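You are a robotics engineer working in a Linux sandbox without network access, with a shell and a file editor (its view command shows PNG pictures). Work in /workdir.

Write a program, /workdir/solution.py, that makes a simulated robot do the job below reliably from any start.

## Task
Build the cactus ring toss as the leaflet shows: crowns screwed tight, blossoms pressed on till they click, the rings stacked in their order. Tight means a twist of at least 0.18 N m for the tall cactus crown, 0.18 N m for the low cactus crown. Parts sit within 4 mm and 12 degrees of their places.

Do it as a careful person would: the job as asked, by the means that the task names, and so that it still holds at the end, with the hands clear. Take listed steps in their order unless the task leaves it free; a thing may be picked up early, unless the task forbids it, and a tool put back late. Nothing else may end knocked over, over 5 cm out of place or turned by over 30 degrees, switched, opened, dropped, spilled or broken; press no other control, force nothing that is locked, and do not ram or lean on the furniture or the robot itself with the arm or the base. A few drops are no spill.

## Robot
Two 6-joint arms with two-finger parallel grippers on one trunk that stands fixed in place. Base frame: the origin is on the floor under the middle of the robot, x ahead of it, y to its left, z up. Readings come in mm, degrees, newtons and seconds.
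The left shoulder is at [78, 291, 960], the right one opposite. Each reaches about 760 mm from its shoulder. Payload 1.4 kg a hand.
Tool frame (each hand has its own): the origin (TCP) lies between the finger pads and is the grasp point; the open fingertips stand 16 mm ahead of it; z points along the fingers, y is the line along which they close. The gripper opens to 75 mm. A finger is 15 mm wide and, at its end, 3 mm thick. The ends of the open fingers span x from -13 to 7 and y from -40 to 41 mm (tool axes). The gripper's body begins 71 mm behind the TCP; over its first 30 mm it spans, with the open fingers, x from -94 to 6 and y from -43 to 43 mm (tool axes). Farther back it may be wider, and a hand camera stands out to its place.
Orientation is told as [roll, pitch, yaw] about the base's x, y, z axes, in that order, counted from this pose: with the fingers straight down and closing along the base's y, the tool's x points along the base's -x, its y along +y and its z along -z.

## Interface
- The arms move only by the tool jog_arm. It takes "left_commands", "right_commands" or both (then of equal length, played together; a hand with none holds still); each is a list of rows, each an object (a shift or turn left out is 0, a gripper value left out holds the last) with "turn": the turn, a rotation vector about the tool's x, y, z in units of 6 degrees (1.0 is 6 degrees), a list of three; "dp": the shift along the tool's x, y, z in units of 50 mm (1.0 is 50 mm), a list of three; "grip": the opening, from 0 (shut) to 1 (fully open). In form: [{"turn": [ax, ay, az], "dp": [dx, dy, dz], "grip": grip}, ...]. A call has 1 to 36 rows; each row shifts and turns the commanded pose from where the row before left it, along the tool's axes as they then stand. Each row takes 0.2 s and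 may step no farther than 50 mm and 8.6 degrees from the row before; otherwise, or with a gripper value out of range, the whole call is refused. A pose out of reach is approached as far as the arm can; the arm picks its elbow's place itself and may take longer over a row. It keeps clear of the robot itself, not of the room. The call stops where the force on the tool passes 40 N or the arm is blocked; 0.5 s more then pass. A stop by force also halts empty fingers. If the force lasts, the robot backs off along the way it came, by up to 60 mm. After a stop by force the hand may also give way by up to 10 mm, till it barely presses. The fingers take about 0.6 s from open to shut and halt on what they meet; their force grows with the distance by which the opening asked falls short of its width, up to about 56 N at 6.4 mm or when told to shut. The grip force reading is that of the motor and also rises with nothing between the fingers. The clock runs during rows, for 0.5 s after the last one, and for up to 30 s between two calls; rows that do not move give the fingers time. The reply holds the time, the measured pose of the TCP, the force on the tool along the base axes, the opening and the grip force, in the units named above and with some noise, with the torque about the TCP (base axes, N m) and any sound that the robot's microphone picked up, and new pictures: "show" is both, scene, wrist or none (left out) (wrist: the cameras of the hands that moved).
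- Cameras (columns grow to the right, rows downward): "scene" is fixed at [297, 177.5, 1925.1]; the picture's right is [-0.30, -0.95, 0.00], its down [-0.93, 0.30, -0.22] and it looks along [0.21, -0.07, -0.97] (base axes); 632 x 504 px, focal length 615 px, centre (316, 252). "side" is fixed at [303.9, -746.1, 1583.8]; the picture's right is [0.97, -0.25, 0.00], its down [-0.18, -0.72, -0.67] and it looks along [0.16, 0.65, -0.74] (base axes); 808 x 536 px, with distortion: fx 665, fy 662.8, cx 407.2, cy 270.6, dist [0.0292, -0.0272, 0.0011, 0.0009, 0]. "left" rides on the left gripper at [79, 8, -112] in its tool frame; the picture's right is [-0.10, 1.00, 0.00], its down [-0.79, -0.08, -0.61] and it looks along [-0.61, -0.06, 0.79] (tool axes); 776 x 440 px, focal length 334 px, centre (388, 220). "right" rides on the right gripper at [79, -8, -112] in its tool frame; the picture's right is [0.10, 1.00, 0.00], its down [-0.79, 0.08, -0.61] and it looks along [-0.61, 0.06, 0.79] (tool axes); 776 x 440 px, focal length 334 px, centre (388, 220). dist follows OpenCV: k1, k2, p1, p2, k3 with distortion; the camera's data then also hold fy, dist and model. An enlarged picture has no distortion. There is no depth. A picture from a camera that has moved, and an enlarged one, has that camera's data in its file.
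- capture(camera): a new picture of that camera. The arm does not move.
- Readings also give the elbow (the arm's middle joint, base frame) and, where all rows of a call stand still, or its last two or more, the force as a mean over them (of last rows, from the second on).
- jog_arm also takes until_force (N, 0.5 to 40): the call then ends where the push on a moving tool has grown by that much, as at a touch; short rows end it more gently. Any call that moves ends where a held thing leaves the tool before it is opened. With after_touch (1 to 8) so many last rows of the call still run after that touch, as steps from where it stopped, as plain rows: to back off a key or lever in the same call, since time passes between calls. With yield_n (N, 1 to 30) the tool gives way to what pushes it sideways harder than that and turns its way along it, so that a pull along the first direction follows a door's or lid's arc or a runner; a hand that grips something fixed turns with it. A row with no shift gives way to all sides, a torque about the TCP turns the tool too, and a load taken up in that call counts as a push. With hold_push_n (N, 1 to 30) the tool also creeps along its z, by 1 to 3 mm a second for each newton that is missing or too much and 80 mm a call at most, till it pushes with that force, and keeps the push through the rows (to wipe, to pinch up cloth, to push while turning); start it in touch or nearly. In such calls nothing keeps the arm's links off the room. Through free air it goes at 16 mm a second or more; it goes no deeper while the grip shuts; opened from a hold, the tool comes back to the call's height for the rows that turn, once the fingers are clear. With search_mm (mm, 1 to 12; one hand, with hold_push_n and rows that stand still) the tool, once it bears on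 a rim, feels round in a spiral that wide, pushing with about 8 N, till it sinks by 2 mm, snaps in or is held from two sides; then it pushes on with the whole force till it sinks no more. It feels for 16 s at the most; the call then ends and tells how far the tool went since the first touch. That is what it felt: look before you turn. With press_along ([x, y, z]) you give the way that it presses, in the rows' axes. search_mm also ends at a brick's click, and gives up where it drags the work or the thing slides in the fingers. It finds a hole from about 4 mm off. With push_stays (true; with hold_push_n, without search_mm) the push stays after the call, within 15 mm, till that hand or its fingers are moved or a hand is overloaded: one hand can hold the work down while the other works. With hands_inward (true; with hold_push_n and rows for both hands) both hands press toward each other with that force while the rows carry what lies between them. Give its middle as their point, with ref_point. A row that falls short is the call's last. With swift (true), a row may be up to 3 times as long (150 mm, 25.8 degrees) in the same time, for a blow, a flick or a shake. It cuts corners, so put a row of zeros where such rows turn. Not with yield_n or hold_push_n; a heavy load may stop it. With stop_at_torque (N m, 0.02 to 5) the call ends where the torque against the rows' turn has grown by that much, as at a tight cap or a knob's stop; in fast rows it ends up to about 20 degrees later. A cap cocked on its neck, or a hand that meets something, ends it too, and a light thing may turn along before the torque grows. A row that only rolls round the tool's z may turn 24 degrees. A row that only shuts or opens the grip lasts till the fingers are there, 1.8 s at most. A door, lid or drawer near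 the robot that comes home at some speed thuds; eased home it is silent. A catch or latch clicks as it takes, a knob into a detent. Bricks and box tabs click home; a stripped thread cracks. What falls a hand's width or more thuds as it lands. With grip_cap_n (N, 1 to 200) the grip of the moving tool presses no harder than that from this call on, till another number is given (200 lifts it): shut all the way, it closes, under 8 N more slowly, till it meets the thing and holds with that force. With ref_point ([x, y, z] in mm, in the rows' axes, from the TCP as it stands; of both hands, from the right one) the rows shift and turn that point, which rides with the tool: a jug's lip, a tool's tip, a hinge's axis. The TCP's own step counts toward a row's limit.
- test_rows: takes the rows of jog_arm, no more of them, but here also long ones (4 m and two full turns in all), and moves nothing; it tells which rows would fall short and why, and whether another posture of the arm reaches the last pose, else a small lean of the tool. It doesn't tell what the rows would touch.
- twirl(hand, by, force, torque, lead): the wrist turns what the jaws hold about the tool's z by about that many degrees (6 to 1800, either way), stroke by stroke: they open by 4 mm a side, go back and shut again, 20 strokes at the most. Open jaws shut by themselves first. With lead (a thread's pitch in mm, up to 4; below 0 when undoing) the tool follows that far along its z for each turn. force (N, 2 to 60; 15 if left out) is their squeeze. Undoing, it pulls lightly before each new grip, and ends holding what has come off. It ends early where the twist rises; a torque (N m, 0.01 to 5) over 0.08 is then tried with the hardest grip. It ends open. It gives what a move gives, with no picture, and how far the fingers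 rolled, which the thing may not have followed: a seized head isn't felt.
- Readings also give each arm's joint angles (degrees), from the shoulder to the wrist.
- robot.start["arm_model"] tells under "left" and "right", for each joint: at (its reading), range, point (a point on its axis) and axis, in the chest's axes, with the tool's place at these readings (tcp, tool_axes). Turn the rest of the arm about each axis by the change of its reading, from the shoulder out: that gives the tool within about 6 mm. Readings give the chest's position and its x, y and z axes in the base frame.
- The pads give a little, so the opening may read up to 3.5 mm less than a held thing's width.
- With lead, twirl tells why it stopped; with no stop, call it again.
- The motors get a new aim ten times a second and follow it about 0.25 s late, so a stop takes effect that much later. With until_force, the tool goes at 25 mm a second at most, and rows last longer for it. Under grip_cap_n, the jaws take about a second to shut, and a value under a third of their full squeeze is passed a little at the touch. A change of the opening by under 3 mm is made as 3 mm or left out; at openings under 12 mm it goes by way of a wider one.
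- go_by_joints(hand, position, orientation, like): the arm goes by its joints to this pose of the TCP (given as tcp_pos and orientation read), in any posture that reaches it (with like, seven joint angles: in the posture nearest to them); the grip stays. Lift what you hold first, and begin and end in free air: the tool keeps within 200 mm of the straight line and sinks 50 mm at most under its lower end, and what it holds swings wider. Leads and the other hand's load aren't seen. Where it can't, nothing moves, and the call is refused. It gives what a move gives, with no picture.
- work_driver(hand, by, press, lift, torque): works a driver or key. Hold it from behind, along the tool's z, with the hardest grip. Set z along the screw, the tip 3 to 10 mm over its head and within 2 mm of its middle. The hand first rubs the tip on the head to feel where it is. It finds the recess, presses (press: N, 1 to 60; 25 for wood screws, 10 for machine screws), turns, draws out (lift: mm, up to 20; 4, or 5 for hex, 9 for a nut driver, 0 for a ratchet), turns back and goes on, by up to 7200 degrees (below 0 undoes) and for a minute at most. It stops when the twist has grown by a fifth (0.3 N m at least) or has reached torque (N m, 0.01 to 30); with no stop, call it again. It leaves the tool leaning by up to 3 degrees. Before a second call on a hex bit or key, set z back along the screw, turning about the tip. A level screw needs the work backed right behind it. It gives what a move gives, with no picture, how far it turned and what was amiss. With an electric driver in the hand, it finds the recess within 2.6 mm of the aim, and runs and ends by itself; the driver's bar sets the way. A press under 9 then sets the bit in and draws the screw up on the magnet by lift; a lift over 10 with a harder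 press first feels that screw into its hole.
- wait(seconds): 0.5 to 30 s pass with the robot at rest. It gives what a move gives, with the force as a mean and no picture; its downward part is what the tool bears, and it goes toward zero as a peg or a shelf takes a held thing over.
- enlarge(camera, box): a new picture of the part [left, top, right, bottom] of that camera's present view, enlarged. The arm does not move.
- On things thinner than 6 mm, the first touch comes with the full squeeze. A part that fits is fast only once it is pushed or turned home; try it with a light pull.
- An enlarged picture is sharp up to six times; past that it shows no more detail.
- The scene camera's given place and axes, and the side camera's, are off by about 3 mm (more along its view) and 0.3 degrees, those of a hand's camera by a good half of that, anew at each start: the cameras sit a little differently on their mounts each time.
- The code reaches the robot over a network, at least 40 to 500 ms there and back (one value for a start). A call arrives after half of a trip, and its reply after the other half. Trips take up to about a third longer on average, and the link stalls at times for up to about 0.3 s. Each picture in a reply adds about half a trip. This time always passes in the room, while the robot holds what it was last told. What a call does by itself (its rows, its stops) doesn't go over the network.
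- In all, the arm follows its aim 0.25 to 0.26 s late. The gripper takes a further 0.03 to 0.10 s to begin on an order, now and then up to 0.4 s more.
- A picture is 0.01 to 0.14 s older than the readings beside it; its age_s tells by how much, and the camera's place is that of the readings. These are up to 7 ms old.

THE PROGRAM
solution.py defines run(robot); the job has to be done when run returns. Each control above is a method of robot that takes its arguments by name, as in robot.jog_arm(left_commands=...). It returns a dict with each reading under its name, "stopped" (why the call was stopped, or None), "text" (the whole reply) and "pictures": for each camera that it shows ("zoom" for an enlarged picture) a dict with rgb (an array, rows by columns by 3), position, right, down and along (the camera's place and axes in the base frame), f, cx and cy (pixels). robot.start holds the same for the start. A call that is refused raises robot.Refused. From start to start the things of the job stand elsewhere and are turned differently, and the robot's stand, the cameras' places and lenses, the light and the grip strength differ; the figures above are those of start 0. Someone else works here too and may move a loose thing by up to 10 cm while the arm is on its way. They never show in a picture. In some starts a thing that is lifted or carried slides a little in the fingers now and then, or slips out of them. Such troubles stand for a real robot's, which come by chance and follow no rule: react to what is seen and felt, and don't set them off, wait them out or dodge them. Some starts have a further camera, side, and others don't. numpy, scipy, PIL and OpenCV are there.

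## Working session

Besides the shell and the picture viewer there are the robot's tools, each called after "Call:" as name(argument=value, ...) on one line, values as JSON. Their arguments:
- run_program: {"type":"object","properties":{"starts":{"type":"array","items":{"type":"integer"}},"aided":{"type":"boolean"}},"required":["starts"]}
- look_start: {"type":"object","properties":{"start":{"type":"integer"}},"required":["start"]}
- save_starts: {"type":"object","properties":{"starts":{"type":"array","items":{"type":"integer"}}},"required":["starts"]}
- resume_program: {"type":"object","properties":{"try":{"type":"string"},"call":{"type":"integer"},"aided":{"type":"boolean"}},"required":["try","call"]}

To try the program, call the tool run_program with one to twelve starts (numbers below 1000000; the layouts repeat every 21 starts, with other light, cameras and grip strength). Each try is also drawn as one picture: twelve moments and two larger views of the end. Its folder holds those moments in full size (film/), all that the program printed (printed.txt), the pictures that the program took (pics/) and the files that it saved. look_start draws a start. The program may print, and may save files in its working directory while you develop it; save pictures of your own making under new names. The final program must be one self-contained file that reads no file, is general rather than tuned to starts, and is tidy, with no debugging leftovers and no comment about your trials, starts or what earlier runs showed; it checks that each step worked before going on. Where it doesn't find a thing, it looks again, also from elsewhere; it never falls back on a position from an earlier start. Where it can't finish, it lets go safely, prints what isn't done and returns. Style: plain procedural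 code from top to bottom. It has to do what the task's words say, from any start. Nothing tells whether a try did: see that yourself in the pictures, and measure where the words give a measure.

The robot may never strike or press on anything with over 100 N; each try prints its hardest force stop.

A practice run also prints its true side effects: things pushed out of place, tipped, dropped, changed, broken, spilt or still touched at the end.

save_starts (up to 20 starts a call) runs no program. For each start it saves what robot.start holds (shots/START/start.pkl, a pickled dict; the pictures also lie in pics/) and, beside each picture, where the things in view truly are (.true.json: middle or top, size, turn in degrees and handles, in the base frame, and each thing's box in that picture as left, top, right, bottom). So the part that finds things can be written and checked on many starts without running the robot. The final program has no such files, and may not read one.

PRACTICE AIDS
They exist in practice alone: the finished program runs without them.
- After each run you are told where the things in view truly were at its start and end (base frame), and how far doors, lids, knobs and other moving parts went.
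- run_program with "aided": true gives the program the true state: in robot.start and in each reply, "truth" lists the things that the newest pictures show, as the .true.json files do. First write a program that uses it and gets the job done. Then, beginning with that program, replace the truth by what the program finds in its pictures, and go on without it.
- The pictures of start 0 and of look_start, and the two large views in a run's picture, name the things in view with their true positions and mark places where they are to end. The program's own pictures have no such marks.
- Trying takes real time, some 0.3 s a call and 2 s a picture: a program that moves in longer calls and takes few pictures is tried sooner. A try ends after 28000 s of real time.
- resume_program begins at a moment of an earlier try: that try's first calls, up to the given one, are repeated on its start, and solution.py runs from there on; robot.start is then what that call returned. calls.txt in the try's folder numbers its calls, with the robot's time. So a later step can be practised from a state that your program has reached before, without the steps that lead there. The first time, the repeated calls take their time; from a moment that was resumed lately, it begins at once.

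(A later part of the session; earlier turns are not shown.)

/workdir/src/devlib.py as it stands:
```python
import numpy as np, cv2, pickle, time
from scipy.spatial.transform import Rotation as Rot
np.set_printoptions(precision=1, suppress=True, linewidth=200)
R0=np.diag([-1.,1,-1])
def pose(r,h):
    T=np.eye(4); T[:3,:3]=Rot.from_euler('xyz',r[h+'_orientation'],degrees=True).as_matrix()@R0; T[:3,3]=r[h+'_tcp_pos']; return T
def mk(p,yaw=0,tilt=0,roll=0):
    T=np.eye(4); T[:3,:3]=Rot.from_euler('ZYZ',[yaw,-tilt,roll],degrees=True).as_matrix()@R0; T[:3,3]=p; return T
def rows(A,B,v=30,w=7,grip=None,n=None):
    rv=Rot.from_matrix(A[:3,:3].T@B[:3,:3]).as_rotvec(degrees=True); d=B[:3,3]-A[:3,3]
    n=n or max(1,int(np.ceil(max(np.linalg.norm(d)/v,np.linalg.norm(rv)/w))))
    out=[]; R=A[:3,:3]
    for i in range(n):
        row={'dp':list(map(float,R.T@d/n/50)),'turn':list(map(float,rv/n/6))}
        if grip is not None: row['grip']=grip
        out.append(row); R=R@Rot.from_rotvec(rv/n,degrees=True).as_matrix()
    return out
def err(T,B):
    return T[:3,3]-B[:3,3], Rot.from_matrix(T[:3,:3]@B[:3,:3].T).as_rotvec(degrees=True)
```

```bash
cd /workdir; cat $(ls -d runs/* | tail -1)/printed.txt
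```

```text
move t 1.9 err [-3.   0.8  2.8] [ 0.4 -0.1  0.1] F [-6.9, 1.2, -1.0] [0.07, 0.0, 0.04] [13.7, 35.3, 0.0, 75.8, 68.9, 90.4, 13.9] None
t: 1.9
left_tcp_pos: [427.0, 200.8, 902.8]
left_orientation: [0.4, -0.1, 0.1]
left_ft_force: [-6.9, 1.2, -1.0]
left_ft_torque: [0.07, 0.0, 0.04]
left_opening: 75.0
left_gripper_force: 0.1
left_joint angles: [13.7, 35.3, 0.0, 75.8, 68.9, 90.4, 13.9]
left_elbow: [228.0, 258.9, 1175.0]
right_tcp_pos: [306.9, -129.9, 985.5]
right_orientation: [0.6, -0.1, 0.2]
right_ft_force: [0.4, 0.5, 1.2]
right_ft_torque: [0.03, 0.01, 0.05]
right_opening: 75.0
right_gripper_force: 0.0
right_joint angles: [30.1, 13.9, 0.0, 87.7, 78.0, 89.5, 29.9]
right_elbow: [131.9, -258.2, 1216.1]
left joints allow a turn about the tool's z of: [130.0, -100.0]
chest position: [-0.1, -0.0, 960.0]
chest axes: [[1.0, 0.0, 0.0], [0.0, 1.0, 0.0], [0.0, 0.0, 1.0]]
zero t 2.8 err [-2.8  1.4  2.3] [ 0.4 -0.1  0.1] F [-6.7, 2.0, -1.2] [0.01, 0.01, 0.05] [13.6, 35.4, 0.0, 75.8, 68.8, 90.4, 13.8] None
zero t 3.7 err [-2.8  1.4  2.3] [ 0.4 -0.1  0.1] F [-4.9, 0.5, -0.9] [0.05, -0.01, 0.07] [13.6, 35.4, 0.0, 75.8, 68.8, 90.4, 13.8] None
wait t 5.4 err [-2.6  1.4  2.3] [ 0.4 -0.1  0.1] F [-4.1, 1.6, -0.6] [0.06, 0.04, 0.05] [13.6, 35.4, 0.0, 75.8, 68.8, 90.4, 13.8] None
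corr t 6.3 err [-0.2  0.1  0.7] [ 0.2 -0.1  0.2] F [-4.2, -0.5, -1.8] [0.07, 0.02, 0.02] [13.6, 36.1, 0.0, 75.0, 68.8, 90.2, 13.8] None
corr t 7.1 err [ 0.6 -0.2  0.5] [-0.  -0.2 -0.2] F [-2.8, 0.7, -0.4] [0.08, 0.03, 0.0] [13.6, 36.1, 0.0, 75.1, 68.7, 90.1, 13.4] None
corr t 8.0 err [ 1.3 -0.7 -1.4] [-0.2  0.2 -0.1] F [-5.0, -0.1, -1.1] [0.05, -0.03, 0.02] [13.5, 36.7, 0.0, 74.5, 68.9, 89.8, 13.4] None
corr t 8.8 err [ 1.5 -1.  -1.2] [-0.1  0.1 -0.1] F [1.9, -0.7, 1.6] [-0.03, 0.02, 0.02] [13.6, 36.6, 0.0, 74.6, 68.8, 89.9, 13.5] None
step0 1 t 9.7 err [ 0.5 -0.6 -1.6] [-0.1  0.3 -0.1] F [3.1, -0.6, 1.1] [0.01, 0.02, -0.01] [13.6, 36.6, 0.0, 74.8, 68.8, 89.8, 13.5] None
step0 1 t 10.6 err [-1.5 -0.4 -3.2] [ 0.   0.6 -0.1] F [3.2, -0.7, 0.8] [0.0, 0.05, -0.02] [13.6, 36.6, 0.0, 75.2, 68.8, 89.8, 13.5] None
step0 1 t 11.4 err [-3.7 -0.3 -6. ] [ 0.1  1.1 -0.2] F [-0.8, 0.7, -0.8] [0.03, 0.01, 0.02] [13.7, 36.6, 0.0, 75.9, 68.5, 89.8, 13.5] None
step0 1 t 12.3 err [-3.9 -0.1 -6. ] [ 0.1  1.1 -0.2] F [4.4, -1.5, -0.9] [0.07, 0.04, -0.05] [13.7, 36.5, 0.0, 76.0, 68.5, 89.8, 13.5] None
step0 -1 t 13.2 err [-4.  0. -6.] [ 0.1  1.1 -0.2] F [2.2, 0.5, -0.5] [-0.02, 0.04, 0.01] [13.7, 36.6, 0.0, 76.0, 68.5, 89.8, 13.5] None
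step0 -1 t 14.1 err [-4.2  0.5 -6. ] [ 0.1  1.1 -0.1] F [0.7, -0.7, -0.8] [0.0, 0.02, 0.04] [13.6, 36.6, 0.0, 76.0, 68.5, 89.8, 13.5] None
step0 -1 t 14.9 err [-4.2  0.4 -6. ] [ 0.1  1.1 -0.1] F [-1.0, -0.2, -1.0] [0.03, 0.02, -0.02] [13.6, 36.6, 0.0, 76.0, 68.5, 89.8, 13.5] None
step0 -1 t 15.7 err [-1.8  0.2 -4.4] [ 0.   0.7 -0.1] F [-2.5, 1.0, -1.2] [-0.03, 0.0, 0.01] [13.6, 36.6, 0.0, 75.5, 68.6, 89.8, 13.5] None
step1 1 t 16.6 err [-1.6  0.7 -4.5] [ 0.   0.7 -0.1] F [-5.1, 0.4, -1.6] [0.08, -0.04, 0.07] [13.5, 36.6, 0.0, 75.5, 68.6, 89.8, 13.4] None
step1 1 t 17.5 err [-1.5  0.9 -4.4] [0.  0.7 0. ] F [-1.0, -0.1, -0.9] [0.01, -0.03, 0.01] [13.5, 36.6, 0.0, 75.5, 68.6, 89.8, 13.4] None
step1 1 t 18.4 err [-1.1  2.3 -4.2] [-0.   0.6  0.1] F [-0.1, -0.7, -0.5] [0.05, 0.0, 0.0] [13.2, 36.6, 0.0, 75.5, 68.5, 89.8, 13.3] None
step1 1 t 19.2 err [-1.1  2.3 -4.2] [-0.   0.7  0.1] F [-0.2, 0.0, 1.0] [0.0, -0.03, 0.03] [13.2, 36.6, 0.0, 75.5, 68.5, 89.8, 13.3] None
step1 -1 t 20.1 err [-1.1  2.3 -4.2] [-0.   0.6  0.1] F [-1.1, 0.2, -0.1] [0.03, -0.01, 0.02] [13.2, 36.6, 0.0, 75.5, 68.5, 89.8, 13.3] None
step1 -1 t 20.9 err [-1.1  1.2 -4.1] [0.  0.6 0. ] F [1.6, 0.3, -0.2] [0.01, 0.03, 0.02] [13.4, 36.6, 0.0, 75.5, 68.5, 89.8, 13.3] None
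step1 -1 t 21.8 err [-1.1  1.4 -4.1] [0.  0.6 0. ] F [-1.0, -0.1, -0.1] [0.05, 0.0, 0.02] [13.3, 36.6, 0.0, 75.5, 68.5, 89.8, 13.3] None
step1 -1 t 22.6 err [-1.1  0.9 -4. ] [ 0.   0.6 -0.1] F [-3.0, 0.2, -1.5] [0.02, -0.01, -0.02] [13.4, 36.6, 0.0, 75.4, 68.6, 89.8, 13.4] None
step2 1 t 23.5 err [-0.8  0.8 -4. ] [-0.1  0.6 -0.1] F [-1.2, -0.1, 0.1] [0.03, 0.03, -0.05] [13.4, 36.6, 0.0, 75.4, 68.5, 89.8, 13.3] None
step2 1 t 24.3 err [-0.7  0.8 -4.2] [-0.1  0.5 -0.1] F [-3.6, -0.1, 0.2] [0.02, 0.03, -0.02] [13.4, 36.6, 0.0, 75.4, 68.5, 89.8, 13.3] None
step2 1 t 25.2 err [-0.6  0.8 -4.2] [-0.1  0.5 -0.1] F [-0.4, 0.6, 1.1] [0.0, 0.01, -0.02] [13.4, 36.6, 0.0, 75.4, 68.4, 89.8, 13.3] None
step2 1 t 26.0 err [-0.1  0.7 -4.4] [-0.1  0.4 -0.1] F [1.5, -1.1, -0.2] [0.05, 0.01, 0.01] [13.4, 36.6, 0.0, 75.4, 68.3, 89.8, 13.4] None
step2 -1 t 26.9 err [-0.3  0.5 -4.4] [-0.1  0.4 -0.1] F [-2.2, 0.1, -0.2] [-0.01, 0.0, -0.03] [13.5, 36.6, 0.0, 75.4, 68.3, 89.8, 13.4] None
step2 -1 t 27.8 err [-0.3  0.7 -4.3] [-0.1  0.4 -0.1] F [-2.8, 0.3, -0.1] [0.0, 0.02, 0.0] [13.4, 36.6, 0.0, 75.4, 68.4, 89.8, 13.3] None
step2 -1 t 28.6 err [-0.3  0.7 -4.1] [-0.1  0.4 -0.1] F [-1.7, -0.3, -1.3] [0.03, -0.03, 0.0] [13.4, 36.6, 0.0, 75.4, 68.4, 89.8, 13.3] None
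step2 -1 t 29.5 err [ 0.2  0.5 -4. ] [-0.1  0.4 -0.1] F [-3.4, 1.1, -1.2] [-0.02, -0.04, 0.01] [13.4, 36.6, 0.0, 75.3, 68.4, 89.8, 13.3] None
move t 31.8 err [1.9 1.2 4.7] [-0.6 -0.2  0.6] F [3.8, -0.8, 2.0] [-0.01, 0.13, 0.01] [21.9, 32.1, 0.0, 89.9, 12.6, 91.4, 2.1] None
corr t 32.6 err [-0.1  0.4  0.7] [-0.2 -0.   0.1] F [-1.5, 1.2, 0.5] [-0.02, 0.03, 0.05] [22.1, 32.1, 0.0, 90.6, 12.1, 91.4, 1.6] None
corr t 33.5 err [-0.7 -0.8  0.7] [ 0.  -0.1 -0.2] F [-0.7, 0.1, 0.8] [-0.04, 0.02, 0.0] [22.3, 32.1, 0.0, 90.6, 12.1, 91.4, 1.4] None
corr t 34.3 err [-0.7 -0.6  0.6] [-0.  -0.1 -0.3] F [-1.8, 0.4, -0.9] [-0.03, 0.0, -0.05] [22.2, 32.2, 0.0, 90.6, 12.2, 91.4, 1.4] None
left hand would fall short: row 1 (row 1: the arm is stretched; short by 107.0 mm and 0.0 degrees; no clear posture reaches the last pose from here)
t: 35.6
left_tcp_pos: [405.2, 299.8, 953.8]
left_orientation: [-0.7, -20.7, 40.1]
left_ft_force: [3.1, 1.4, 1.2]
left_ft_torque: [-0.05, -0.07, -0.05]
left_opening: 75.0
left_gripper_force: 0.0
left_joint angles: [1.7, 8.5, 0.0, 101.0, 54.4, 103.1, 39.8]
left_elbow: [119.0, 298.0, 1221.1]
right_tcp_pos: [306.6, -129.5, 985.4]
right_orientation: [0.6, 0.0, 0.3]
right_ft_force: [-0.7, -0.7, -1.2]
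right_ft_torque: [-0.04, -0.03, 0.01]
right_opening: 75.0
right_gripper_force: 0.1
right_joint angles: [30.2, 13.9, 0.0, 87.7, 78.1, 89.5, 29.9]
right_elbow: [131.9, -258.2, 1216.1]
chest position: [-0.1, -0.0, 960.0]
chest axes: [[1.0, 0.0001, 0.0], [-0.0001, 1.0, 0.0], [0.0, 0.0, 1.0]]
```

```bash
cd /workdir; cat > tmp/kin.py <<'E'
import pickle, numpy as np
np.set_printoptions(precision=3, suppress=True, linewidth=200)
from scipy.optimize import least_squares
D=[]
for s in range(20):
    d=pickle.load(open(f'shots/{s}/start.pkl','rb'))
    for h in ('left','right'):
        m=d['arm_model'][h]; P=np.array(m['point']); A=np.array(m['axis']); t=np.array(m['tcp']); ax=np.array(m['tool_axes'])
        q=np.array(m['at'])
        z=ax[2]; x=ax[0]
        # joint5/6 intersection
        a5,a6=A[5],A[6]
        k=np.linalg.lstsq(np.c_[a5,-a6],P[6]-P[5],rcond=None)[0]; W=P[5]+k[0]*a5; W2=P[6]+k[1]*a6
        c=d['pictures'][h]; 
        from scipy.spatial.transform import Rotation as Rot
        R=Rot.from_euler('xyz',d[h+'_orientation'],degrees=True).as_matrix()@np.diag([-1.,1,-1])
        if s<4: print(h,q,'L',np.linalg.norm(P[3]-P[1]),np.linalg.norm(P[4]-P[3]),np.linalg.norm(W-P[4]),np.linalg.norm(W-W2),'tcp',ax@(t-W),'cam',R.T@(c['position']-d[h+'_tcp_pos']),R.T@c['right'],R.T@c['along'],np.array(d[h+'_tcp_pos'])-t)
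        D.append([np.linalg.norm(P[3]-P[1]),np.linalg.norm(P[4]-P[3]),np.linalg.norm(W-P[4]),*(ax@(t-W)),np.degrees(np.arctan2(np.hypot(*(P[4]-P[3])[:2]),(P[4]-P[3])[2]))-q[1]-q[3]])
print(np.mean(D,0),np.std(D,0))
E
python3 tmp/kin.py
```

```text
left [26.15  7.84  0.   88.28 83.67 89.49 26.12] L 263.97882490836264 252.2466253490817 74.04661850353806 0.022502666463148673 tcp [ 44.011   0.056 166.295] cam [  78.415    7.488 -112.285] [-0.097  0.995 -0.002] [-0.609 -0.058  0.791] [  0.   -0.2 960. ]
right [-30.27   4.75   0.    97.91  77.24  90.89 -30.14] L 264.0072347493531 252.21873443501374 73.967255346493 0.010756060911608047 tcp [ 44.066  -0.034 166.333] cam [  79.761   -7.434 -111.553] [ 0.098  0.995 -0.   ] [-0.61  0.06  0.79] [ -0.2   0.1 959.7]
left [28.01 10.23  0.   89.91 79.54 90.46 27.71] L 263.99621209403745 252.27235282527496 73.92281893048062 0.06875133124032375 tcp [ 44.015   0.057 166.313] cam [  78.861    7.67  -112.254] [-0.099  0.995  0.002] [-0.609 -0.062  0.79 ] [  0.2  -0.3 960. ]
right [30.13 13.88  0.   87.7  78.06 89.5  29.91] L 264.0150942654605 252.22690181659848 74.04976787915885 0.030571110986686054 tcp [ 44.057  -0.005 166.308] cam [  79.636   -7.354 -111.522] [0.097 0.995 0.001] [-0.609  0.058  0.791] [  0.2  -0.1 960. ]
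left [36.18 24.64  0.   82.15 72.76 89.49 35.87] L 264.06099674128325 252.22900309044556 74.0137279628766 0.02942375051131389 tcp [ 43.934  -0.052 166.345] cam [  78.855    8.016 -112.244] [-0.098  0.995  0.   ] [-0.607 -0.06   0.792] [ -0.1   0.  960. ]
right [22.33 22.8   0.   84.99 71.85 89.52 22.22] L 264.01880614834994 252.28652361947513 74.04997743746866 0.06694590176018962 tcp [ 44.012  -0.012 166.238] cam [  79.13    -8.499 -111.072] [0.097 0.995 0.   ] [-0.607  0.059  0.792] [  0.2  -0.3 960.2]
left [20.79 20.15  0.   88.6  70.92 90.32 20.51] L 263.9566820521883 252.31181105925265 74.02613830276984 0.03965912021542762 tcp [ 43.976  -0.062 166.265] cam [  78.458    7.577 -112.125] [-0.097  0.995  0.001] [-0.61 -0.06  0.79] [ -0.1   0.  960.1]
right [32.68 18.48  0.   90.84 70.11 90.37 32.41] L 264.0063635596688 252.25068879985244 73.9988391758174 0.06647263840894707 tcp [ 43.94   -0.029 166.385] cam [  80.079   -8.016 -110.987] [0.098 0.995 0.   ] [-0.609  0.06   0.791] [ -0.1  -0.1 960.1]
[264.002 252.24   74.006  44.005  -0.002 166.306 -13.76 ] [0.029 0.047 0.045 0.045 0.037 0.044 0.01 ]
```

```bash
cd /workdir; cat >> src/devlib.py <<'E'
SH={'left':np.array([60.,300,960]),'right':np.array([60.,-300,960])}
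def fk(h,q):
    az,a,e,p,b,r=np.radians(q)
    u=np.array([np.cos(az),np.sin(az),0]); k=np.array([0,0,1.])
    d=lambda t:np.sin(t)*u+np.cos(t)*k
    W=SH[h]+20*u+264*d(a)+252.24*d(a+e-np.radians(13.76))+74*d(a+e+p)
    R=(Rot.from_euler('ZYX',[az,a+e+p,b])*Rot.from_euler('Z',r)).as_matrix()
    T=np.eye(4); T[:3,:3]=R; T[:3,3]=W+R@[44,0,166.3]; return T
def ik(h,T):
    R=T[:3,:3]; W=T[:3,3]-R@[44,0,166.3]-SH[h]
    az=np.arctan2(W[1],W[0]); M=Rot.from_euler('Z',-az).as_matrix()@R
    b=-np.arcsin(M[1,2]); s=np.arctan2(M[0,2],M[2,2])%(2*np.pi); r=np.arctan2(M[1,0],M[1,1])
    x=np.hypot(W[0],W[1])-20-74*np.sin(s); z=W[2]-74*np.cos(s); D=np.hypot(x,z)
    g=np.arccos(np.clip((D*D-264**2-252.24**2)/(2*264*252.24),-1,1))
    a=np.arctan2(x,z)-np.arctan2(252.24*np.sin(g),264+252.24*np.cos(g)); e=g+np.radians(13.76)
    return np.degrees([az,a,e,s-a-e,b,r])
def chain(Ts):
    out=[]
    for A,B in zip(Ts,Ts[1:]): out+=rows(A,B,n=1)
    return out
def jpath(h,q0,q1,w=6,v=40):
    n=max(1,int(np.ceil(np.abs(q1-q0).max()/w)))
    while True:
        Ts=[fk(h,q0+(q1-q0)*i/n) for i in range(n+1)]
        ok=all(np.linalg.norm(err(A,B)[0])<v and np.linalg.norm(err(A,B)[1])<8.3 for A,B in zip(Ts,Ts[1:]))
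        if ok: return [q0+(q1-q0)*i/n for i in range(n+1)]
        n+=1
E
cat > exp/e2.py <<'E'
def run(robot):
    r=robot.start; h='left'; rng=np.random.default_rng(0)
    qc=ik(h,pose(r,h)); print(qc, r[h+'_joint angles'])
    def play(qs):
        return robot.jog_arm(**{h+'_commands':chain([fk(h,q) for q in qs])})
    qt=ik(h,mk([560,150,900],-20,45))
    r=play(jpath(h,qc,qt)); qc=qt
    A=np.array([.7,1.1,1.3,1.5,1.5,1.5])
    var={'none':[], 'd6':[1,-.8,.6,-.45,.3,-.15,0],'d4':[1,1,-.7,-.7,.45,.45,-.2,-.2,0],'big':[1.5,-1.35,1.2,-1.05,.9,-.75,.6,-.45,.3,-.15,0],'sm':[.6,-.5,.4,-.3,.2,-.1,0]}
    for name,seq in var.items():
        E=[];Q=[]; rng=np.random.default_rng(0)
        for i in range(6):
            d=rng.choice([-1,1],6)*rng.uniform(1,3,6)
            r=play([qc,qt+d/2,qt+d,qt+d*.66,qt+d*.33,qt]+[qt+A*s for s in seq])
            e=err(pose(r,h),fk(h,qt)); q=ik(h,pose(r,h))-qt; E.append(np.r_[e]); Q.append(q)
            print(name,np.sign(d),np.round(q*100),e[0],r[h+'_ft_force'])
        print(name,'mean',np.mean(E,0),'std',np.std(E,0),np.std(Q,0)*100)
E
cat src/devlib.py exp/e2.py > solution.py
```

```text
(no output)
```

Call:
run_program(starts=[1])

```text
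start 1: the program crashed; ended at 53 s after 20 calls; force stops 0; side effects: none; picture: runs/007_start1/film.png
truly, at the start (base frame, mm): game board middle [555.0, 30.0, 795.0], turned -90.0 degrees; long trunk piece middle [438.0, 193.0, 740.0], turned 58.0 degrees; cactus arm middle [702.0, 291.0, 734.0], turned -30.0 degrees; short trunk piece middle [330.0, -116.0, 731.0], turned 122.0 degrees; cactus arm middle [628.0, 395.0, 750.0], turned -67.0 degrees; long trunk piece middle [382.0, -17.0, 740.0], turned -86.0 degrees; cactus arm middle [540.0, 294.0, 746.0], turned -82.0 degrees; barrel cactus middle [294.0, 133.0, 752.0], turned -156.0 degrees; toss ring middle [425.0, -145.0, 725.0], turned -36.0 degrees; toss ring middle [443.0, -285.0, 725.0], turned 12.0 degrees; toss ring middle [592.0, -229.0, 725.0], turned 6.0 degrees; toss ring middle [696.0, -366.0, 725.0], turned 1.0 degrees; tall cactus crown middle [322.0, 249.0, 737.0], turned -63.0 degrees; cactus blossom middle [331.0, 15.0, 727.0], turned 121.0 degrees; low cactus crown middle [397.0, 56.0, 737.0], turned -15.0 degrees; cactus blossom middle [297.0, -33.0, 727.0], turned -16.0 degrees
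truly, at the end (base frame, mm): game board middle [555.0, 30.0, 795.0], turned -90.0 degrees; long trunk piece middle [438.0, 193.0, 740.0], turned 58.0 degrees; cactus arm middle [702.0, 291.0, 734.0], turned -30.0 degrees; short trunk piece middle [330.0, -116.0, 731.0], turned 122.0 degrees; cactus arm middle [628.0, 395.0, 750.0], turned -67.0 degrees; long trunk piece middle [382.0, -17.0, 740.0], turned -86.0 degrees; cactus arm middle [540.0, 294.0, 746.0], turned -82.0 degrees; barrel cactus middle [294.0, 133.0, 752.0], turned -156.0 degrees; toss ring middle [425.0, -145.0, 725.0], turned -36.0 degrees; toss ring middle [443.0, -285.0, 725.0], turned 12.0 degrees; toss ring middle [592.0, -229.0, 725.0], turned 6.0 degrees; toss ring middle [696.0, -366.0, 725.0], turned 1.0 degrees; tall cactus crown middle [322.0, 249.0, 737.0], turned -63.0 degrees; cactus blossom middle [331.0, 15.0, 727.0], turned 121.0 degrees; low cactus crown middle [397.0, 56.0, 737.0], turned -15.0 degrees; cactus blossom middle [297.0, -33.0, 727.0], turned -16.0 degrees
e [ 1.  1. -1.  1.  1.  1.] [ 34.  73. -23.  54.  69.  30.] [-1.1  1.7 -6.1] [7.4, -1.4, -0.3]
none [-1. -1.  1.  1. -1.  1.] [-19. -67.  32.  74. -33.  31.] [-3.5  0.5  2. ] [-3.8, 0.8, -0.9]
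none [-1.  1. -1. -1.  1.  1.] [-25. 113. -58. -11.  68.  13.] [ 0.8 -4.6 -5.8] [5.4, -1.9, -0.1]
none mean [-0.8  0.3 -3.4  0.   0.5  0. ] std [1.8 3.  7.  0.4 0.9 0.6] [24.9 85.8 48.6 51.  52.4 33.4]
d6 [ 1.  1.  1. -1. -1. -1.] [  8.  23.  28. -10.  17.   1.] [-1.2  0.6 -3.6] [1.0, 0.7, -0.2]
d6 [ 1.  1. -1.  1.  1. -1.] [  8.  21.  70. -10.   4. -19.] [-3.2  1.4 -6.1] [0.1, -0.1, -0.7]
d6 [-1. -1. -1. -1. -1. -1.] [ 16. -20.  26.  16.  30.  12.] [-1.4  1.1 -0.3] [-1.0, 0.8, -0.4]
d6 [ 1.  1. -1.  1.  1.  1.] [18. 21. 34. 17. 25.  2.] [-2.2  1.6 -4.4] [2.2, 0.0, 0.8]
d6 [-1. -1.  1.  1. -1.  1.] [ 12. -18.  53.   6.   7.  11.] [-2.3  1.7 -2. ] [-2.5, 0.8, -1.2]
d6 [-1.  1. -1. -1.  1.  1.] [ 4. 37. 30. 14.  9.  7.] [-2.3  0.8 -5.5] [0.3, -0.4, -0.1]
d6 mean [-2.1  1.2 -3.6  0.1  0.6 -0. ] std [0.7 0.4 2.  0.1 0.2 0.1] [ 5.  21.5 16.1 11.5  9.8 10.4]
d4 [ 1.  1.  1. -1. -1. -1.] [13. 10. 28. 33. 19.  6.] [-2.4  1.4 -3.5] [0.3, 0.0, -0.3]
d4 [ 1.  1. -1.  1.  1. -1.] [19. 11. 41. -0. 34.  9.] [-1.9  1.4 -3.6] [-1.8, 0.8, -0.7]
d4 [-1. -1. -1. -1. -1. -1.] [ 6.  3. 22. -4. 23.  5.] [-1.   0.2 -1.6] [0.0, 0.2, 0.1]
d4 [ 1.  1. -1.  1.  1.  1.] [ -1.  33.  32. -14.  17.   2.] [-1.6 -0.1 -4.6] [1.8, -0.9, -0.6]
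d4 [-1. -1.  1.  1. -1.  1.] [ 0. -6. 18. 19. 13. 16.] [-1.5  0.2 -1.1] [2.9, -0.3, 0.6]
d4 [-1.  1. -1. -1.  1.  1.] [ 4. 23.  8. 30. 10.  6.] [-1.6  0.6 -3.2] [1.6, 0.3, -0.6]
d4 mean [-1.7  0.6 -2.9  0.   0.5 -0.1] std [0.4 0.6 1.2 0.1 0.2 0.1] [ 7.  12.5 10.6 17.6  7.8  4.4]
Traceback (most recent call last):
  File "solution.py", line 60, in run
    r=play([qc,qt+d/2,qt+d,qt+d*.66,qt+d*.33,qt]+[qt+A*s for s in seq])
  File "solution.py", line 51, in play
    return robot.jog_arm(**{h+'_commands':chain([fk(h,q) for q in qs])})
           ~~~~~~~~~~~~~^^^^^^^^^^^^^^^^^^^^^^^^^^^^^^^^^^^^^^^^^^^^^^^^
Refused: row 7 steps farther than a row can; nothing moved
```

```bash
cd /workdir; head -22 $(ls -d runs/* | tail -1)/printed.txt
```

```text
[-28.1  10.3  89.8  79.6  -0.5 -27.8] [28.0, 10.2, 0.0, 89.9, 79.5, 90.5, 27.7]
none [ 1.  1.  1. -1. -1. -1.] [ 28. 104.  79. -36. -63. -30.] [ -2.7   5.1 -13.4] [-0.8, 0.6, -2.2]
none [ 1.  1. -1.  1.  1. -1.] [ 24.  92. -46.  35.  43. -51.] [ 0.2  0.5 -5.9] [4.1, -1.6, 0.6]
none [-1. -1. -1. -1. -1. -1.] [ -17. -100.   28.  -70.  -28.  -40.] [ 1.6 -1.6  8.6] [1.3, -0.3, 2.5]
none [ 1.  1. -1.  1.  1.  1.] [ 34.  73. -23.  54.  69.  30.] [-1.1  1.7 -6.1] [7.4, -1.4, -0.3]
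none [-1. -1.  1.  1. -1.  1.] [-19. -67.  32.  74. -33.  31.] [-3.5  0.5  2. ] [-3.8, 0.8, -0.9]
none [-1.  1. -1. -1.  1.  1.] [-25. 113. -58. -11.  68.  13.] [ 0.8 -4.6 -5.8] [5.4, -1.9, -0.1]
none mean [-0.8  0.3 -3.4  0.   0.5  0. ] std [1.8 3.  7.  0.4 0.9 0.6] [24.9 85.8 48.6 51.  52.4 33.4]
d6 [ 1.  1.  1. -1. -1. -1.] [  8.  23.  28. -10.  17.   1.] [-1.2  0.6 -3.6] [1.0, 0.7, -0.2]
d6 [ 1.  1. -1.  1.  1. -1.] [  8.  21.  70. -10.   4. -19.] [-3.2  1.4 -6.1] [0.1, -0.1, -0.7]
d6 [-1. -1. -1. -1. -1. -1.] [ 16. -20.  26.  16.  30.  12.] [-1.4  1.1 -0.3] [-1.0, 0.8, -0.4]
d6 [ 1.  1. -1.  1.  1.  1.] [18. 21. 34. 17. 25.  2.] [-2.2  1.6 -4.4] [2.2, 0.0, 0.8]
d6 [-1. -1.  1.  1. -1.  1.] [ 12. -18.  53.   6.   7.  11.] [-2.3  1.7 -2. ] [-2.5, 0.8, -1.2]
d6 [-1.  1. -1. -1.  1.  1.] [ 4. 37. 30. 14.  9.  7.] [-2.3  0.8 -5.5] [0.3, -0.4, -0.1]
d6 mean [-2.1  1.2 -3.6  0.1  0.6 -0. ] std [0.7 0.4 2.  0.1 0.2 0.1] [ 5.  21.5 16.1 11.5  9.8 10.4]
d4 [ 1.  1.  1. -1. -1. -1.] [13. 10. 28. 33. 19.  6.] [-2.4  1.4 -3.5] [0.3, 0.0, -0.3]
d4 [ 1.  1. -1.  1.  1. -1.] [19. 11. 41. -0. 34.  9.] [-1.9  1.4 -3.6] [-1.8, 0.8, -0.7]
d4 [-1. -1. -1. -1. -1. -1.] [ 6.  3. 22. -4. 23.  5.] [-1.   0.2 -1.6] [0.0, 0.2, 0.1]
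d4 [ 1.  1. -1.  1.  1.  1.] [ -1.  33.  32. -14.  17.   2.] [-1.6 -0.1 -4.6] [1.8, -0.9, -0.6]
d4 [-1. -1.  1.  1. -1.  1.] [ 0. -6. 18. 19. 13. 16.] [-1.5  0.2 -1.1] [2.9, -0.3, 0.6]
d4 [-1.  1. -1. -1.  1.  1.] [ 4. 23.  8. 30. 10.  6.] [-1.6  0.6 -3.2] [1.6, 0.3, -0.6]
d4 mean [-1.7  0.6 -2.9  0.   0.5 -0.1] std [0.4 0.6 1.2 0.1 0.2 0.1] [ 7.  12.5 10.6 17.6  7.8  4.4]
```

```bash
cd /workdir
cat > exp/e3.py <<'E'
def proj(p,X):
    d=np.array(X)-p['position']; z=d@p['along']
    return p['cx']+p['f']*(d@p['right'])/z, p['cy']+p['f']*(d@p['down'])/z, z
LO=np.array([-140,-80,18,-85,-85,-115]); HI=np.array([140,115,170,85,85,115])
def run(robot):
    t0=time.time(); r=robot.start; rng=np.random.default_rng(1); log=[]
    truth=r['truth']; B=np.array([t for t in truth if t['name']=='game board'][0]['centre'])
    qc={h:ik(h,pose(r,h)) for h in SH}
    def go(h,q,**k):
        qs=jpath(h,qc[h],q,w=8); qc[h]=q
        return robot.jog_arm(**{h+'_commands':chain([fk(h,q) for q in qs])+[{}]},**k)
    park={'left':ik('left',mk([200,560,1020],50,0)),'right':ik('right',mk([200,-560,1020],-50,0))}
    for h in SH: r=go(h,park[h])
    r=robot.capture(camera='scene'); log.append(('scene',r)); truth=r['truth']; print('park',r['t'],time.time()-t0)
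    r=robot.capture(camera='side'); log.append(('side',r))
    seen=set()
    for t in truth:
        if t['name'] in seen and t['name']!='cactus arm': continue
        seen.add(t['name'])
        for cam in ('scene','side'):
            p=robot.start['pictures'][cam]
            u,v,z=proj(p,t['centre']); hh=45 if t['name']!='game board' else 200*p['f']/z
            try: log.append((t['name'],robot.enlarge(camera=cam,box=[int(u-hh*1.25),int(v-hh),int(u+hh*1.25),int(v+hh)])))
            except robot.Refused as e: print(e)
    print('zooms',r['t'],time.time()-t0)
    for h in SH:
        n=0; sg=1 if h=='left' else -1
        for tries in range(20000):
            p=np.array([rng.uniform(300,B[0]),sg*rng.uniform(-120,400),rng.uniform(900,990)])
            T=mk(p,rng.uniform(-90,90),rng.uniform(-30,35),rng.uniform(-40,40)); q=ik(h,T)
            if (q<LO).any() or (q>HI).any(): continue
            c=p+T[:3,:3]@[79,0,-112]; d=T[:3,:3].T@(B-[0,0,55]-c); d/=np.linalg.norm(d)
            if d@[-.35,0,.937]<.96: continue
            qs=jpath(h,qc[h],q)
            if len(qs)>30 or min(fk(h,x)[2,3] for x in qs)<895: continue
            r=go(h,q,show='wrist'); log.append((h,r)); n+=1
            if n==14: break
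        go(h,park[h]); print(h,n,r['t'],time.time()-t0)
    pickle.dump(log,open('log.pkl','wb'))
E
cat src/devlib.py exp/e3.py > solution.py
```

```text
(no output)
```

Call:
run_program(starts=[1,3,10], aided=true)

```text
start 1: the program crashed; ended at 7 s after 3 calls; force stops 0; side effects: none; picture: runs/008_start1/film.png
truly, at the start (base frame, mm): game board middle [555.0, 30.0, 795.0], turned -90.0 degrees; long trunk piece middle [438.0, 193.0, 740.0], turned 58.0 degrees; cactus arm middle [702.0, 291.0, 734.0], turned -30.0 degrees; short trunk piece middle [330.0, -116.0, 731.0], turned 122.0 degrees; cactus arm middle [628.0, 395.0, 750.0], turned -67.0 degrees; long trunk piece middle [382.0, -17.0, 740.0], turned -86.0 degrees; cactus arm middle [540.0, 294.0, 746.0], turned -82.0 degrees; barrel cactus middle [294.0, 133.0, 752.0], turned -156.0 degrees; toss ring middle [425.0, -145.0, 725.0], turned -36.0 degrees; toss ring middle [443.0, -285.0, 725.0], turned 12.0 degrees; toss ring middle [592.0, -229.0, 725.0], turned 6.0 degrees; toss ring middle [696.0, -366.0, 725.0], turned 1.0 degrees; tall cactus crown middle [322.0, 249.0, 737.0], turned -63.0 degrees; cactus blossom middle [331.0, 15.0, 727.0], turned 121.0 degrees; low cactus crown middle [397.0, 56.0, 737.0], turned -15.0 degrees; cactus blossom middle [297.0, -33.0, 727.0], turned -16.0 degrees
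truly, at the end (base frame, mm): game board middle [555.0, 30.0, 795.0], turned -90.0 degrees; long trunk piece middle [438.0, 193.0, 740.0], turned 58.0 degrees; cactus arm middle [702.0, 291.0, 734.0], turned -30.0 degrees; short trunk piece middle [330.0, -116.0, 731.0], turned 122.0 degrees; cactus arm middle [628.0, 395.0, 750.0], turned -67.0 degrees; long trunk piece middle [382.0, -17.0, 740.0], turned -86.0 degrees; cactus arm middle [540.0, 294.0, 746.0], turned -82.0 degrees; barrel cactus middle [294.0, 133.0, 752.0], turned -156.0 degrees; toss ring middle [425.0, -145.0, 725.0], turned -36.0 degrees; toss ring middle [443.0, -285.0, 725.0], turned 12.0 degrees; toss ring middle [592.0, -229.0, 725.0], turned 6.0 degrees; toss ring middle [696.0, -366.0, 725.0], turned 1.0 degrees; tall cactus crown middle [322.0, 249.0, 737.0], turned -63.0 degrees; cactus blossom middle [331.0, 15.0, 727.0], turned 121.0 degrees; low cactus crown middle [397.0, 56.0, 737.0], turned -15.0 degrees; cactus blossom middle [297.0, -33.0, 727.0], turned -16.0 degrees
Traceback (most recent call last):
  File "solution.py", line 60, in run
    r=robot.capture(camera='scene'); log.append(('scene',r)); truth=r['truth']; print('park',r['t'],time.time()-t0)
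                                                                                             ~^^^^^
KeyError: 't'

start 3: the program crashed; ended at 7 s after 3 calls; force stops 0; side effects: none; picture: runs/008_start3/film.png
truly, at the start (base frame, mm): game board middle [613.0, 40.0, 795.0], turned -96.0 degrees; long trunk piece middle [457.0, 105.0, 740.0], turned 102.0 degrees; cactus arm middle [665.0, 290.0, 746.0], turned 71.0 degrees; short trunk piece middle [476.0, -75.0, 731.0], turned -152.0 degrees; cactus arm middle [321.0, 281.0, 734.0], turned 49.0 degrees; long trunk piece middle [361.0, 38.0, 740.0], turned 152.0 degrees; cactus arm middle [723.0, 348.0, 746.0], turned -67.0 degrees; barrel cactus middle [378.0, 114.0, 752.0], turned -114.0 degrees; toss ring middle [431.0, -315.0, 725.0], turned -17.0 degrees; toss ring middle [550.0, -263.0, 725.0], turned 159.0 degrees; toss ring middle [469.0, -152.0, 725.0], turned -69.0 degrees; toss ring middle [653.0, -404.0, 725.0], turned 85.0 degrees; tall cactus crown middle [374.0, -162.0, 737.0], turned -36.0 degrees; cactus blossom middle [353.0, -43.0, 727.0], turned -129.0 degrees; low cactus crown middle [459.0, 34.0, 737.0], turned -18.0 degrees; cactus blossom middle [481.0, 187.0, 727.0], turned 92.0 degrees
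truly, at the end (base frame, mm): game board middle [613.0, 40.0, 795.0], turned -96.0 degrees; long trunk piece middle [457.0, 105.0, 740.0], turned 102.0 degrees; cactus arm middle [665.0, 290.0, 746.0], turned 71.0 degrees; short trunk piece middle [476.0, -75.0, 731.0], turned -152.0 degrees; cactus arm middle [321.0, 281.0, 734.0], turned 49.0 degrees; long trunk piece middle [361.0, 38.0, 740.0], turned 152.0 degrees; cactus arm middle [723.0, 348.0, 746.0], turned -67.0 degrees; barrel cactus middle [378.0, 114.0, 752.0], turned -114.0 degrees; toss ring middle [431.0, -315.0, 725.0], turned -17.0 degrees; toss ring middle [550.0, -263.0, 725.0], turned 159.0 degrees; toss ring middle [469.0, -152.0, 725.0], turned -69.0 degrees; toss ring middle [653.0, -404.0, 725.0], turned 85.0 degrees; tall cactus crown middle [374.0, -162.0, 737.0], turned -36.0 degrees; cactus blossom middle [353.0, -43.0, 727.0], turned -129.0 degrees; low cactus crown middle [459.0, 34.0, 737.0], turned -18.0 degrees; cactus blossom middle [481.0, 187.0, 727.0], turned 92.0 degrees
Traceback (most recent call last):
  File "solution.py", line 60, in run
    r=robot.capture(camera='scene'); log.append(('scene',r)); truth=r['truth']; print('park',r['t'],time.time()-t0)
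                                                                                             ~^^^^^
KeyError: 't'

start 10: the program crashed; ended at 8 s after 3 calls; force stops 0; side effects: none; picture: runs/008_start10/film.png
truly, at the start (base frame, mm): game board middle [533.0, 18.0, 795.0], turned -90.0 degrees; long trunk piece middle [374.0, -28.0, 740.0], turned 89.0 degrees; cactus arm middle [622.0, 298.0, 734.0], turned 77.0 degrees; short trunk piece middle [296.0, 268.0, 731.0], turned 91.0 degrees; cactus arm middle [475.0, 273.0, 763.0], turned -90.0 degrees; long trunk piece middle [245.0, -268.0, 740.0], turned 5.0 degrees; cactus arm middle [424.0, 467.0, 734.0], turned -19.0 degrees; barrel cactus middle [553.0, 390.0, 752.0], turned 159.0 degrees; toss ring middle [493.0, -228.0, 725.0], turned -171.0 degrees; toss ring middle [367.0, -256.0, 725.0], turned -29.0 degrees; toss ring middle [555.0, -415.0, 725.0], turned -94.0 degrees; toss ring middle [375.0, -355.0, 725.0], turned -56.0 degrees; tall cactus crown middle [360.0, -171.0, 737.0], turned 84.0 degrees; cactus blossom middle [393.0, 160.0, 727.0], turned -103.0 degrees; low cactus crown middle [260.0, -19.0, 737.0], turned -104.0 degrees; cactus blossom middle [430.0, 48.0, 727.0], turned -98.0 degrees
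truly, at the end (base frame, mm): game board middle [533.0, 18.0, 795.0], turned -90.0 degrees; long trunk piece middle [374.0, -28.0, 740.0], turned 89.0 degrees; cactus arm middle [622.0, 298.0, 734.0], turned 77.0 degrees; short trunk piece middle [296.0, 268.0, 731.0], turned 91.0 degrees; cactus arm middle [475.0, 273.0, 763.0], turned -90.0 degrees; long trunk piece middle [245.0, -268.0, 740.0], turned 5.0 degrees; cactus arm middle [424.0, 467.0, 734.0], turned -19.0 degrees; barrel cactus middle [553.0, 390.0, 752.0], turned 159.0 degrees; toss ring middle [493.0, -228.0, 725.0], turned -171.0 degrees; toss ring middle [367.0, -256.0, 725.0], turned -29.0 degrees; toss ring middle [555.0, -415.0, 725.0], turned -94.0 degrees; toss ring middle [375.0, -355.0, 725.0], turned -56.0 degrees; tall cactus crown middle [360.0, -171.0, 737.0], turned 84.0 degrees; cactus blossom middle [393.0, 160.0, 727.0], turned -103.0 degrees; low cactus crown middle [260.0, -19.0, 737.0], turned -104.0 degrees; cactus blossom middle [430.0, 48.0, 727.0], turned -98.0 degrees
Traceback (most recent call last):
  File "solution.py", line 60, in run
    r=robot.capture(camera='scene'); log.append(('scene',r)); truth=r['truth']; print('park',r['t'],time.time()-t0)
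                                                                                             ~^^^^^
KeyError: 't'
```

```bash
cd /workdir; ls runs
```

```text
002_start1
003_start1
004_start16
004_start9
005_start14
005_start15
005_start19
005_start2
005_start5
005_start8
006_start1
007_start1
008_start1
008_start10
008_start3
```

```bash
cd /workdir; sed -i "s/r\['t'\]/r.get('t')/g" exp/e3.py; sed -i "s/    truth=r\['truth'\]; B=/    truth=r['truth']; B=/; s/log.append(('scene',r)); truth=r\['truth'\];/log.append(('scene',r)); print(r.keys(),r['text']);/" exp/e3.py; cat src/devlib.py exp/e3.py > solution.py
```

```text
(no output)
```

Call:
run_program(starts=[1,3,10], aided=true)

```text
start 1: the program ran to its end; ended at 98 s after 56 calls; force stops 0; side effects: none; picture: runs/009_start1/film.png
truly, at the start (base frame, mm): game board middle [555.0, 30.0, 795.0], turned -90.0 degrees; long trunk piece middle [438.0, 193.0, 740.0], turned 58.0 degrees; cactus arm middle [702.0, 291.0, 734.0], turned -30.0 degrees; short trunk piece middle [330.0, -116.0, 731.0], turned 122.0 degrees; cactus arm middle [628.0, 395.0, 750.0], turned -67.0 degrees; long trunk piece middle [382.0, -17.0, 740.0], turned -86.0 degrees; cactus arm middle [540.0, 294.0, 746.0], turned -82.0 degrees; barrel cactus middle [294.0, 133.0, 752.0], turned -156.0 degrees; toss ring middle [425.0, -145.0, 725.0], turned -36.0 degrees; toss ring middle [443.0, -285.0, 725.0], turned 12.0 degrees; toss ring middle [592.0, -229.0, 725.0], turned 6.0 degrees; toss ring middle [696.0, -366.0, 725.0], turned 1.0 degrees; tall cactus crown middle [322.0, 249.0, 737.0], turned -63.0 degrees; cactus blossom middle [331.0, 15.0, 727.0], turned 121.0 degrees; low cactus crown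 middle [397.0, 56.0, 737.0], turned -15.0 degrees; cactus blossom middle [297.0, -33.0, 727.0], turned -16.0 degrees
truly, at the end (base frame, mm): game board middle [555.0, 30.0, 795.0], turned -90.0 degrees; long trunk piece middle [438.0, 193.0, 740.0], turned 58.0 degrees; cactus arm middle [702.0, 291.0, 734.0], turned -30.0 degrees; short trunk piece middle [330.0, -116.0, 731.0], turned 122.0 degrees; cactus arm middle [628.0, 395.0, 750.0], turned -67.0 degrees; long trunk piece middle [382.0, -17.0, 740.0], turned -86.0 degrees; cactus arm middle [540.0, 294.0, 746.0], turned -82.0 degrees; barrel cactus middle [294.0, 133.0, 752.0], turned -156.0 degrees; toss ring middle [425.0, -145.0, 725.0], turned -36.0 degrees; toss ring middle [443.0, -285.0, 725.0], turned 12.0 degrees; toss ring middle [592.0, -229.0, 725.0], turned 6.0 degrees; toss ring middle [696.0, -366.0, 725.0], turned 1.0 degrees; tall cactus crown middle [322.0, 249.0, 737.0], turned -63.0 degrees; cactus blossom middle [331.0, 15.0, 727.0], turned 121.0 degrees; low cactus crown middle [397.0, 56.0, 737.0], turned -15.0 degrees; cactus blossom middle [297.0, -33.0, 727.0], turned -16.0 degrees
dict_keys(['stopped', 'text', 'taken', 'truth', 'pictures']) taken
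park None 5.650997638702393
zooms None 32.47135925292969
left 14 47.4 75.32682156562805
right 14 92.5 120.85183191299438

start 3: the program ran to its end; ended at 86 s after 56 calls; force stops 0; side effects: none; picture: runs/009_start3/film.png
truly, at the start (base frame, mm): game board middle [613.0, 40.0, 795.0], turned -96.0 degrees; long trunk piece middle [457.0, 105.0, 740.0], turned 102.0 degrees; cactus arm middle [665.0, 290.0, 746.0], turned 71.0 degrees; short trunk piece middle [476.0, -75.0, 731.0], turned -152.0 degrees; cactus arm middle [321.0, 281.0, 734.0], turned 49.0 degrees; long trunk piece middle [361.0, 38.0, 740.0], turned 152.0 degrees; cactus arm middle [723.0, 348.0, 746.0], turned -67.0 degrees; barrel cactus middle [378.0, 114.0, 752.0], turned -114.0 degrees; toss ring middle [431.0, -315.0, 725.0], turned -17.0 degrees; toss ring middle [550.0, -263.0, 725.0], turned 159.0 degrees; toss ring middle [469.0, -152.0, 725.0], turned -69.0 degrees; toss ring middle [653.0, -404.0, 725.0], turned 85.0 degrees; tall cactus crown middle [374.0, -162.0, 737.0], turned -36.0 degrees; cactus blossom middle [353.0, -43.0, 727.0], turned -129.0 degrees; low cactus crown middle [459.0, 34.0, 737.0], turned -18.0 degrees; cactus blossom middle [481.0, 187.0, 727.0], turned 92.0 degrees
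truly, at the end (base frame, mm): game board middle [613.0, 40.0, 795.0], turned -96.0 degrees; long trunk piece middle [457.0, 105.0, 740.0], turned 102.0 degrees; cactus arm middle [665.0, 290.0, 746.0], turned 71.0 degrees; short trunk piece middle [476.0, -75.0, 731.0], turned -152.0 degrees; cactus arm middle [321.0, 281.0, 734.0], turned 49.0 degrees; long trunk piece middle [361.0, 38.0, 740.0], turned 152.0 degrees; cactus arm middle [723.0, 348.0, 746.0], turned -67.0 degrees; barrel cactus middle [378.0, 114.0, 752.0], turned -114.0 degrees; toss ring middle [431.0, -315.0, 725.0], turned -17.0 degrees; toss ring middle [550.0, -263.0, 725.0], turned 159.0 degrees; toss ring middle [469.0, -152.0, 725.0], turned -69.0 degrees; toss ring middle [653.0, -404.0, 725.0], turned 85.0 degrees; tall cactus crown middle [374.0, -162.0, 737.0], turned -36.0 degrees; cactus blossom middle [353.0, -43.0, 727.0], turned -129.0 degrees; low cactus crown middle [459.0, 34.0, 737.0], turned -18.0 degrees; cactus blossom middle [481.0, 187.0, 727.0], turned 92.0 degrees
dict_keys(['stopped', 'text', 'taken', 'truth', 'pictures']) taken
park None 5.56108283996582
zooms None 29.911919593811035
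left 14 40.2 69.99259161949158
right 14 81.7 113.33547472953796

start 10: the program ran to its end; ended at 104 s after 56 calls; force stops 0; side effects: none; picture: runs/009_start10/film.png
truly, at the start (base frame, mm): game board middle [533.0, 18.0, 795.0], turned -90.0 degrees; long trunk piece middle [374.0, -28.0, 740.0], turned 89.0 degrees; cactus arm middle [622.0, 298.0, 734.0], turned 77.0 degrees; short trunk piece middle [296.0, 268.0, 731.0], turned 91.0 degrees; cactus arm middle [475.0, 273.0, 763.0], turned -90.0 degrees; long trunk piece middle [245.0, -268.0, 740.0], turned 5.0 degrees; cactus arm middle [424.0, 467.0, 734.0], turned -19.0 degrees; barrel cactus middle [553.0, 390.0, 752.0], turned 159.0 degrees; toss ring middle [493.0, -228.0, 725.0], turned -171.0 degrees; toss ring middle [367.0, -256.0, 725.0], turned -29.0 degrees; toss ring middle [555.0, -415.0, 725.0], turned -94.0 degrees; toss ring middle [375.0, -355.0, 725.0], turned -56.0 degrees; tall cactus crown middle [360.0, -171.0, 737.0], turned 84.0 degrees; cactus blossom middle [393.0, 160.0, 727.0], turned -103.0 degrees; low cactus crown middle [260.0, -19.0, 737.0], turned -104.0 degrees; cactus blossom middle [430.0, 48.0, 727.0], turned -98.0 degrees
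truly, at the end (base frame, mm): game board middle [533.0, 18.0, 795.0], turned -90.0 degrees; long trunk piece middle [374.0, -28.0, 740.0], turned 89.0 degrees; cactus arm middle [622.0, 298.0, 734.0], turned 77.0 degrees; short trunk piece middle [296.0, 268.0, 731.0], turned 91.0 degrees; cactus arm middle [475.0, 273.0, 763.0], turned -90.0 degrees; long trunk piece middle [245.0, -268.0, 740.0], turned 5.0 degrees; cactus arm middle [424.0, 467.0, 734.0], turned -19.0 degrees; barrel cactus middle [553.0, 390.0, 752.0], turned 159.0 degrees; toss ring middle [493.0, -228.0, 725.0], turned -171.0 degrees; toss ring middle [367.0, -256.0, 725.0], turned -29.0 degrees; toss ring middle [555.0, -415.0, 725.0], turned -94.0 degrees; toss ring middle [375.0, -355.0, 725.0], turned -56.0 degrees; tall cactus crown middle [360.0, -171.0, 737.0], turned 84.0 degrees; cactus blossom middle [393.0, 160.0, 727.0], turned -103.0 degrees; low cactus crown middle [260.0, -19.0, 737.0], turned -104.0 degrees; cactus blossom middle [430.0, 48.0, 727.0], turned -98.0 degrees
dict_keys(['stopped', 'text', 'taken', 'truth', 'pictures']) taken
park None 5.849111557006836
zooms None 35.13714957237244
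left 14 53.9 80.82153487205505
right 14 101.1 125.82765054702759
```

```bash
cd /workdir; ls -l --time-style=full-iso runs/009*/log.pkl
```

```text
-rw-r--r-- 1 agent agent 56013504 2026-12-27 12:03:25.487472432 +0000 runs/009_start1/log.pkl
-rw-r--r-- 1 agent agent 56013424 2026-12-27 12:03:29.371472566 +0000 runs/009_start10/log.pkl
-rw-r--r-- 1 agent agent 56013460 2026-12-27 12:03:17.719472165 +0000 runs/009_start3/log.pkl
```

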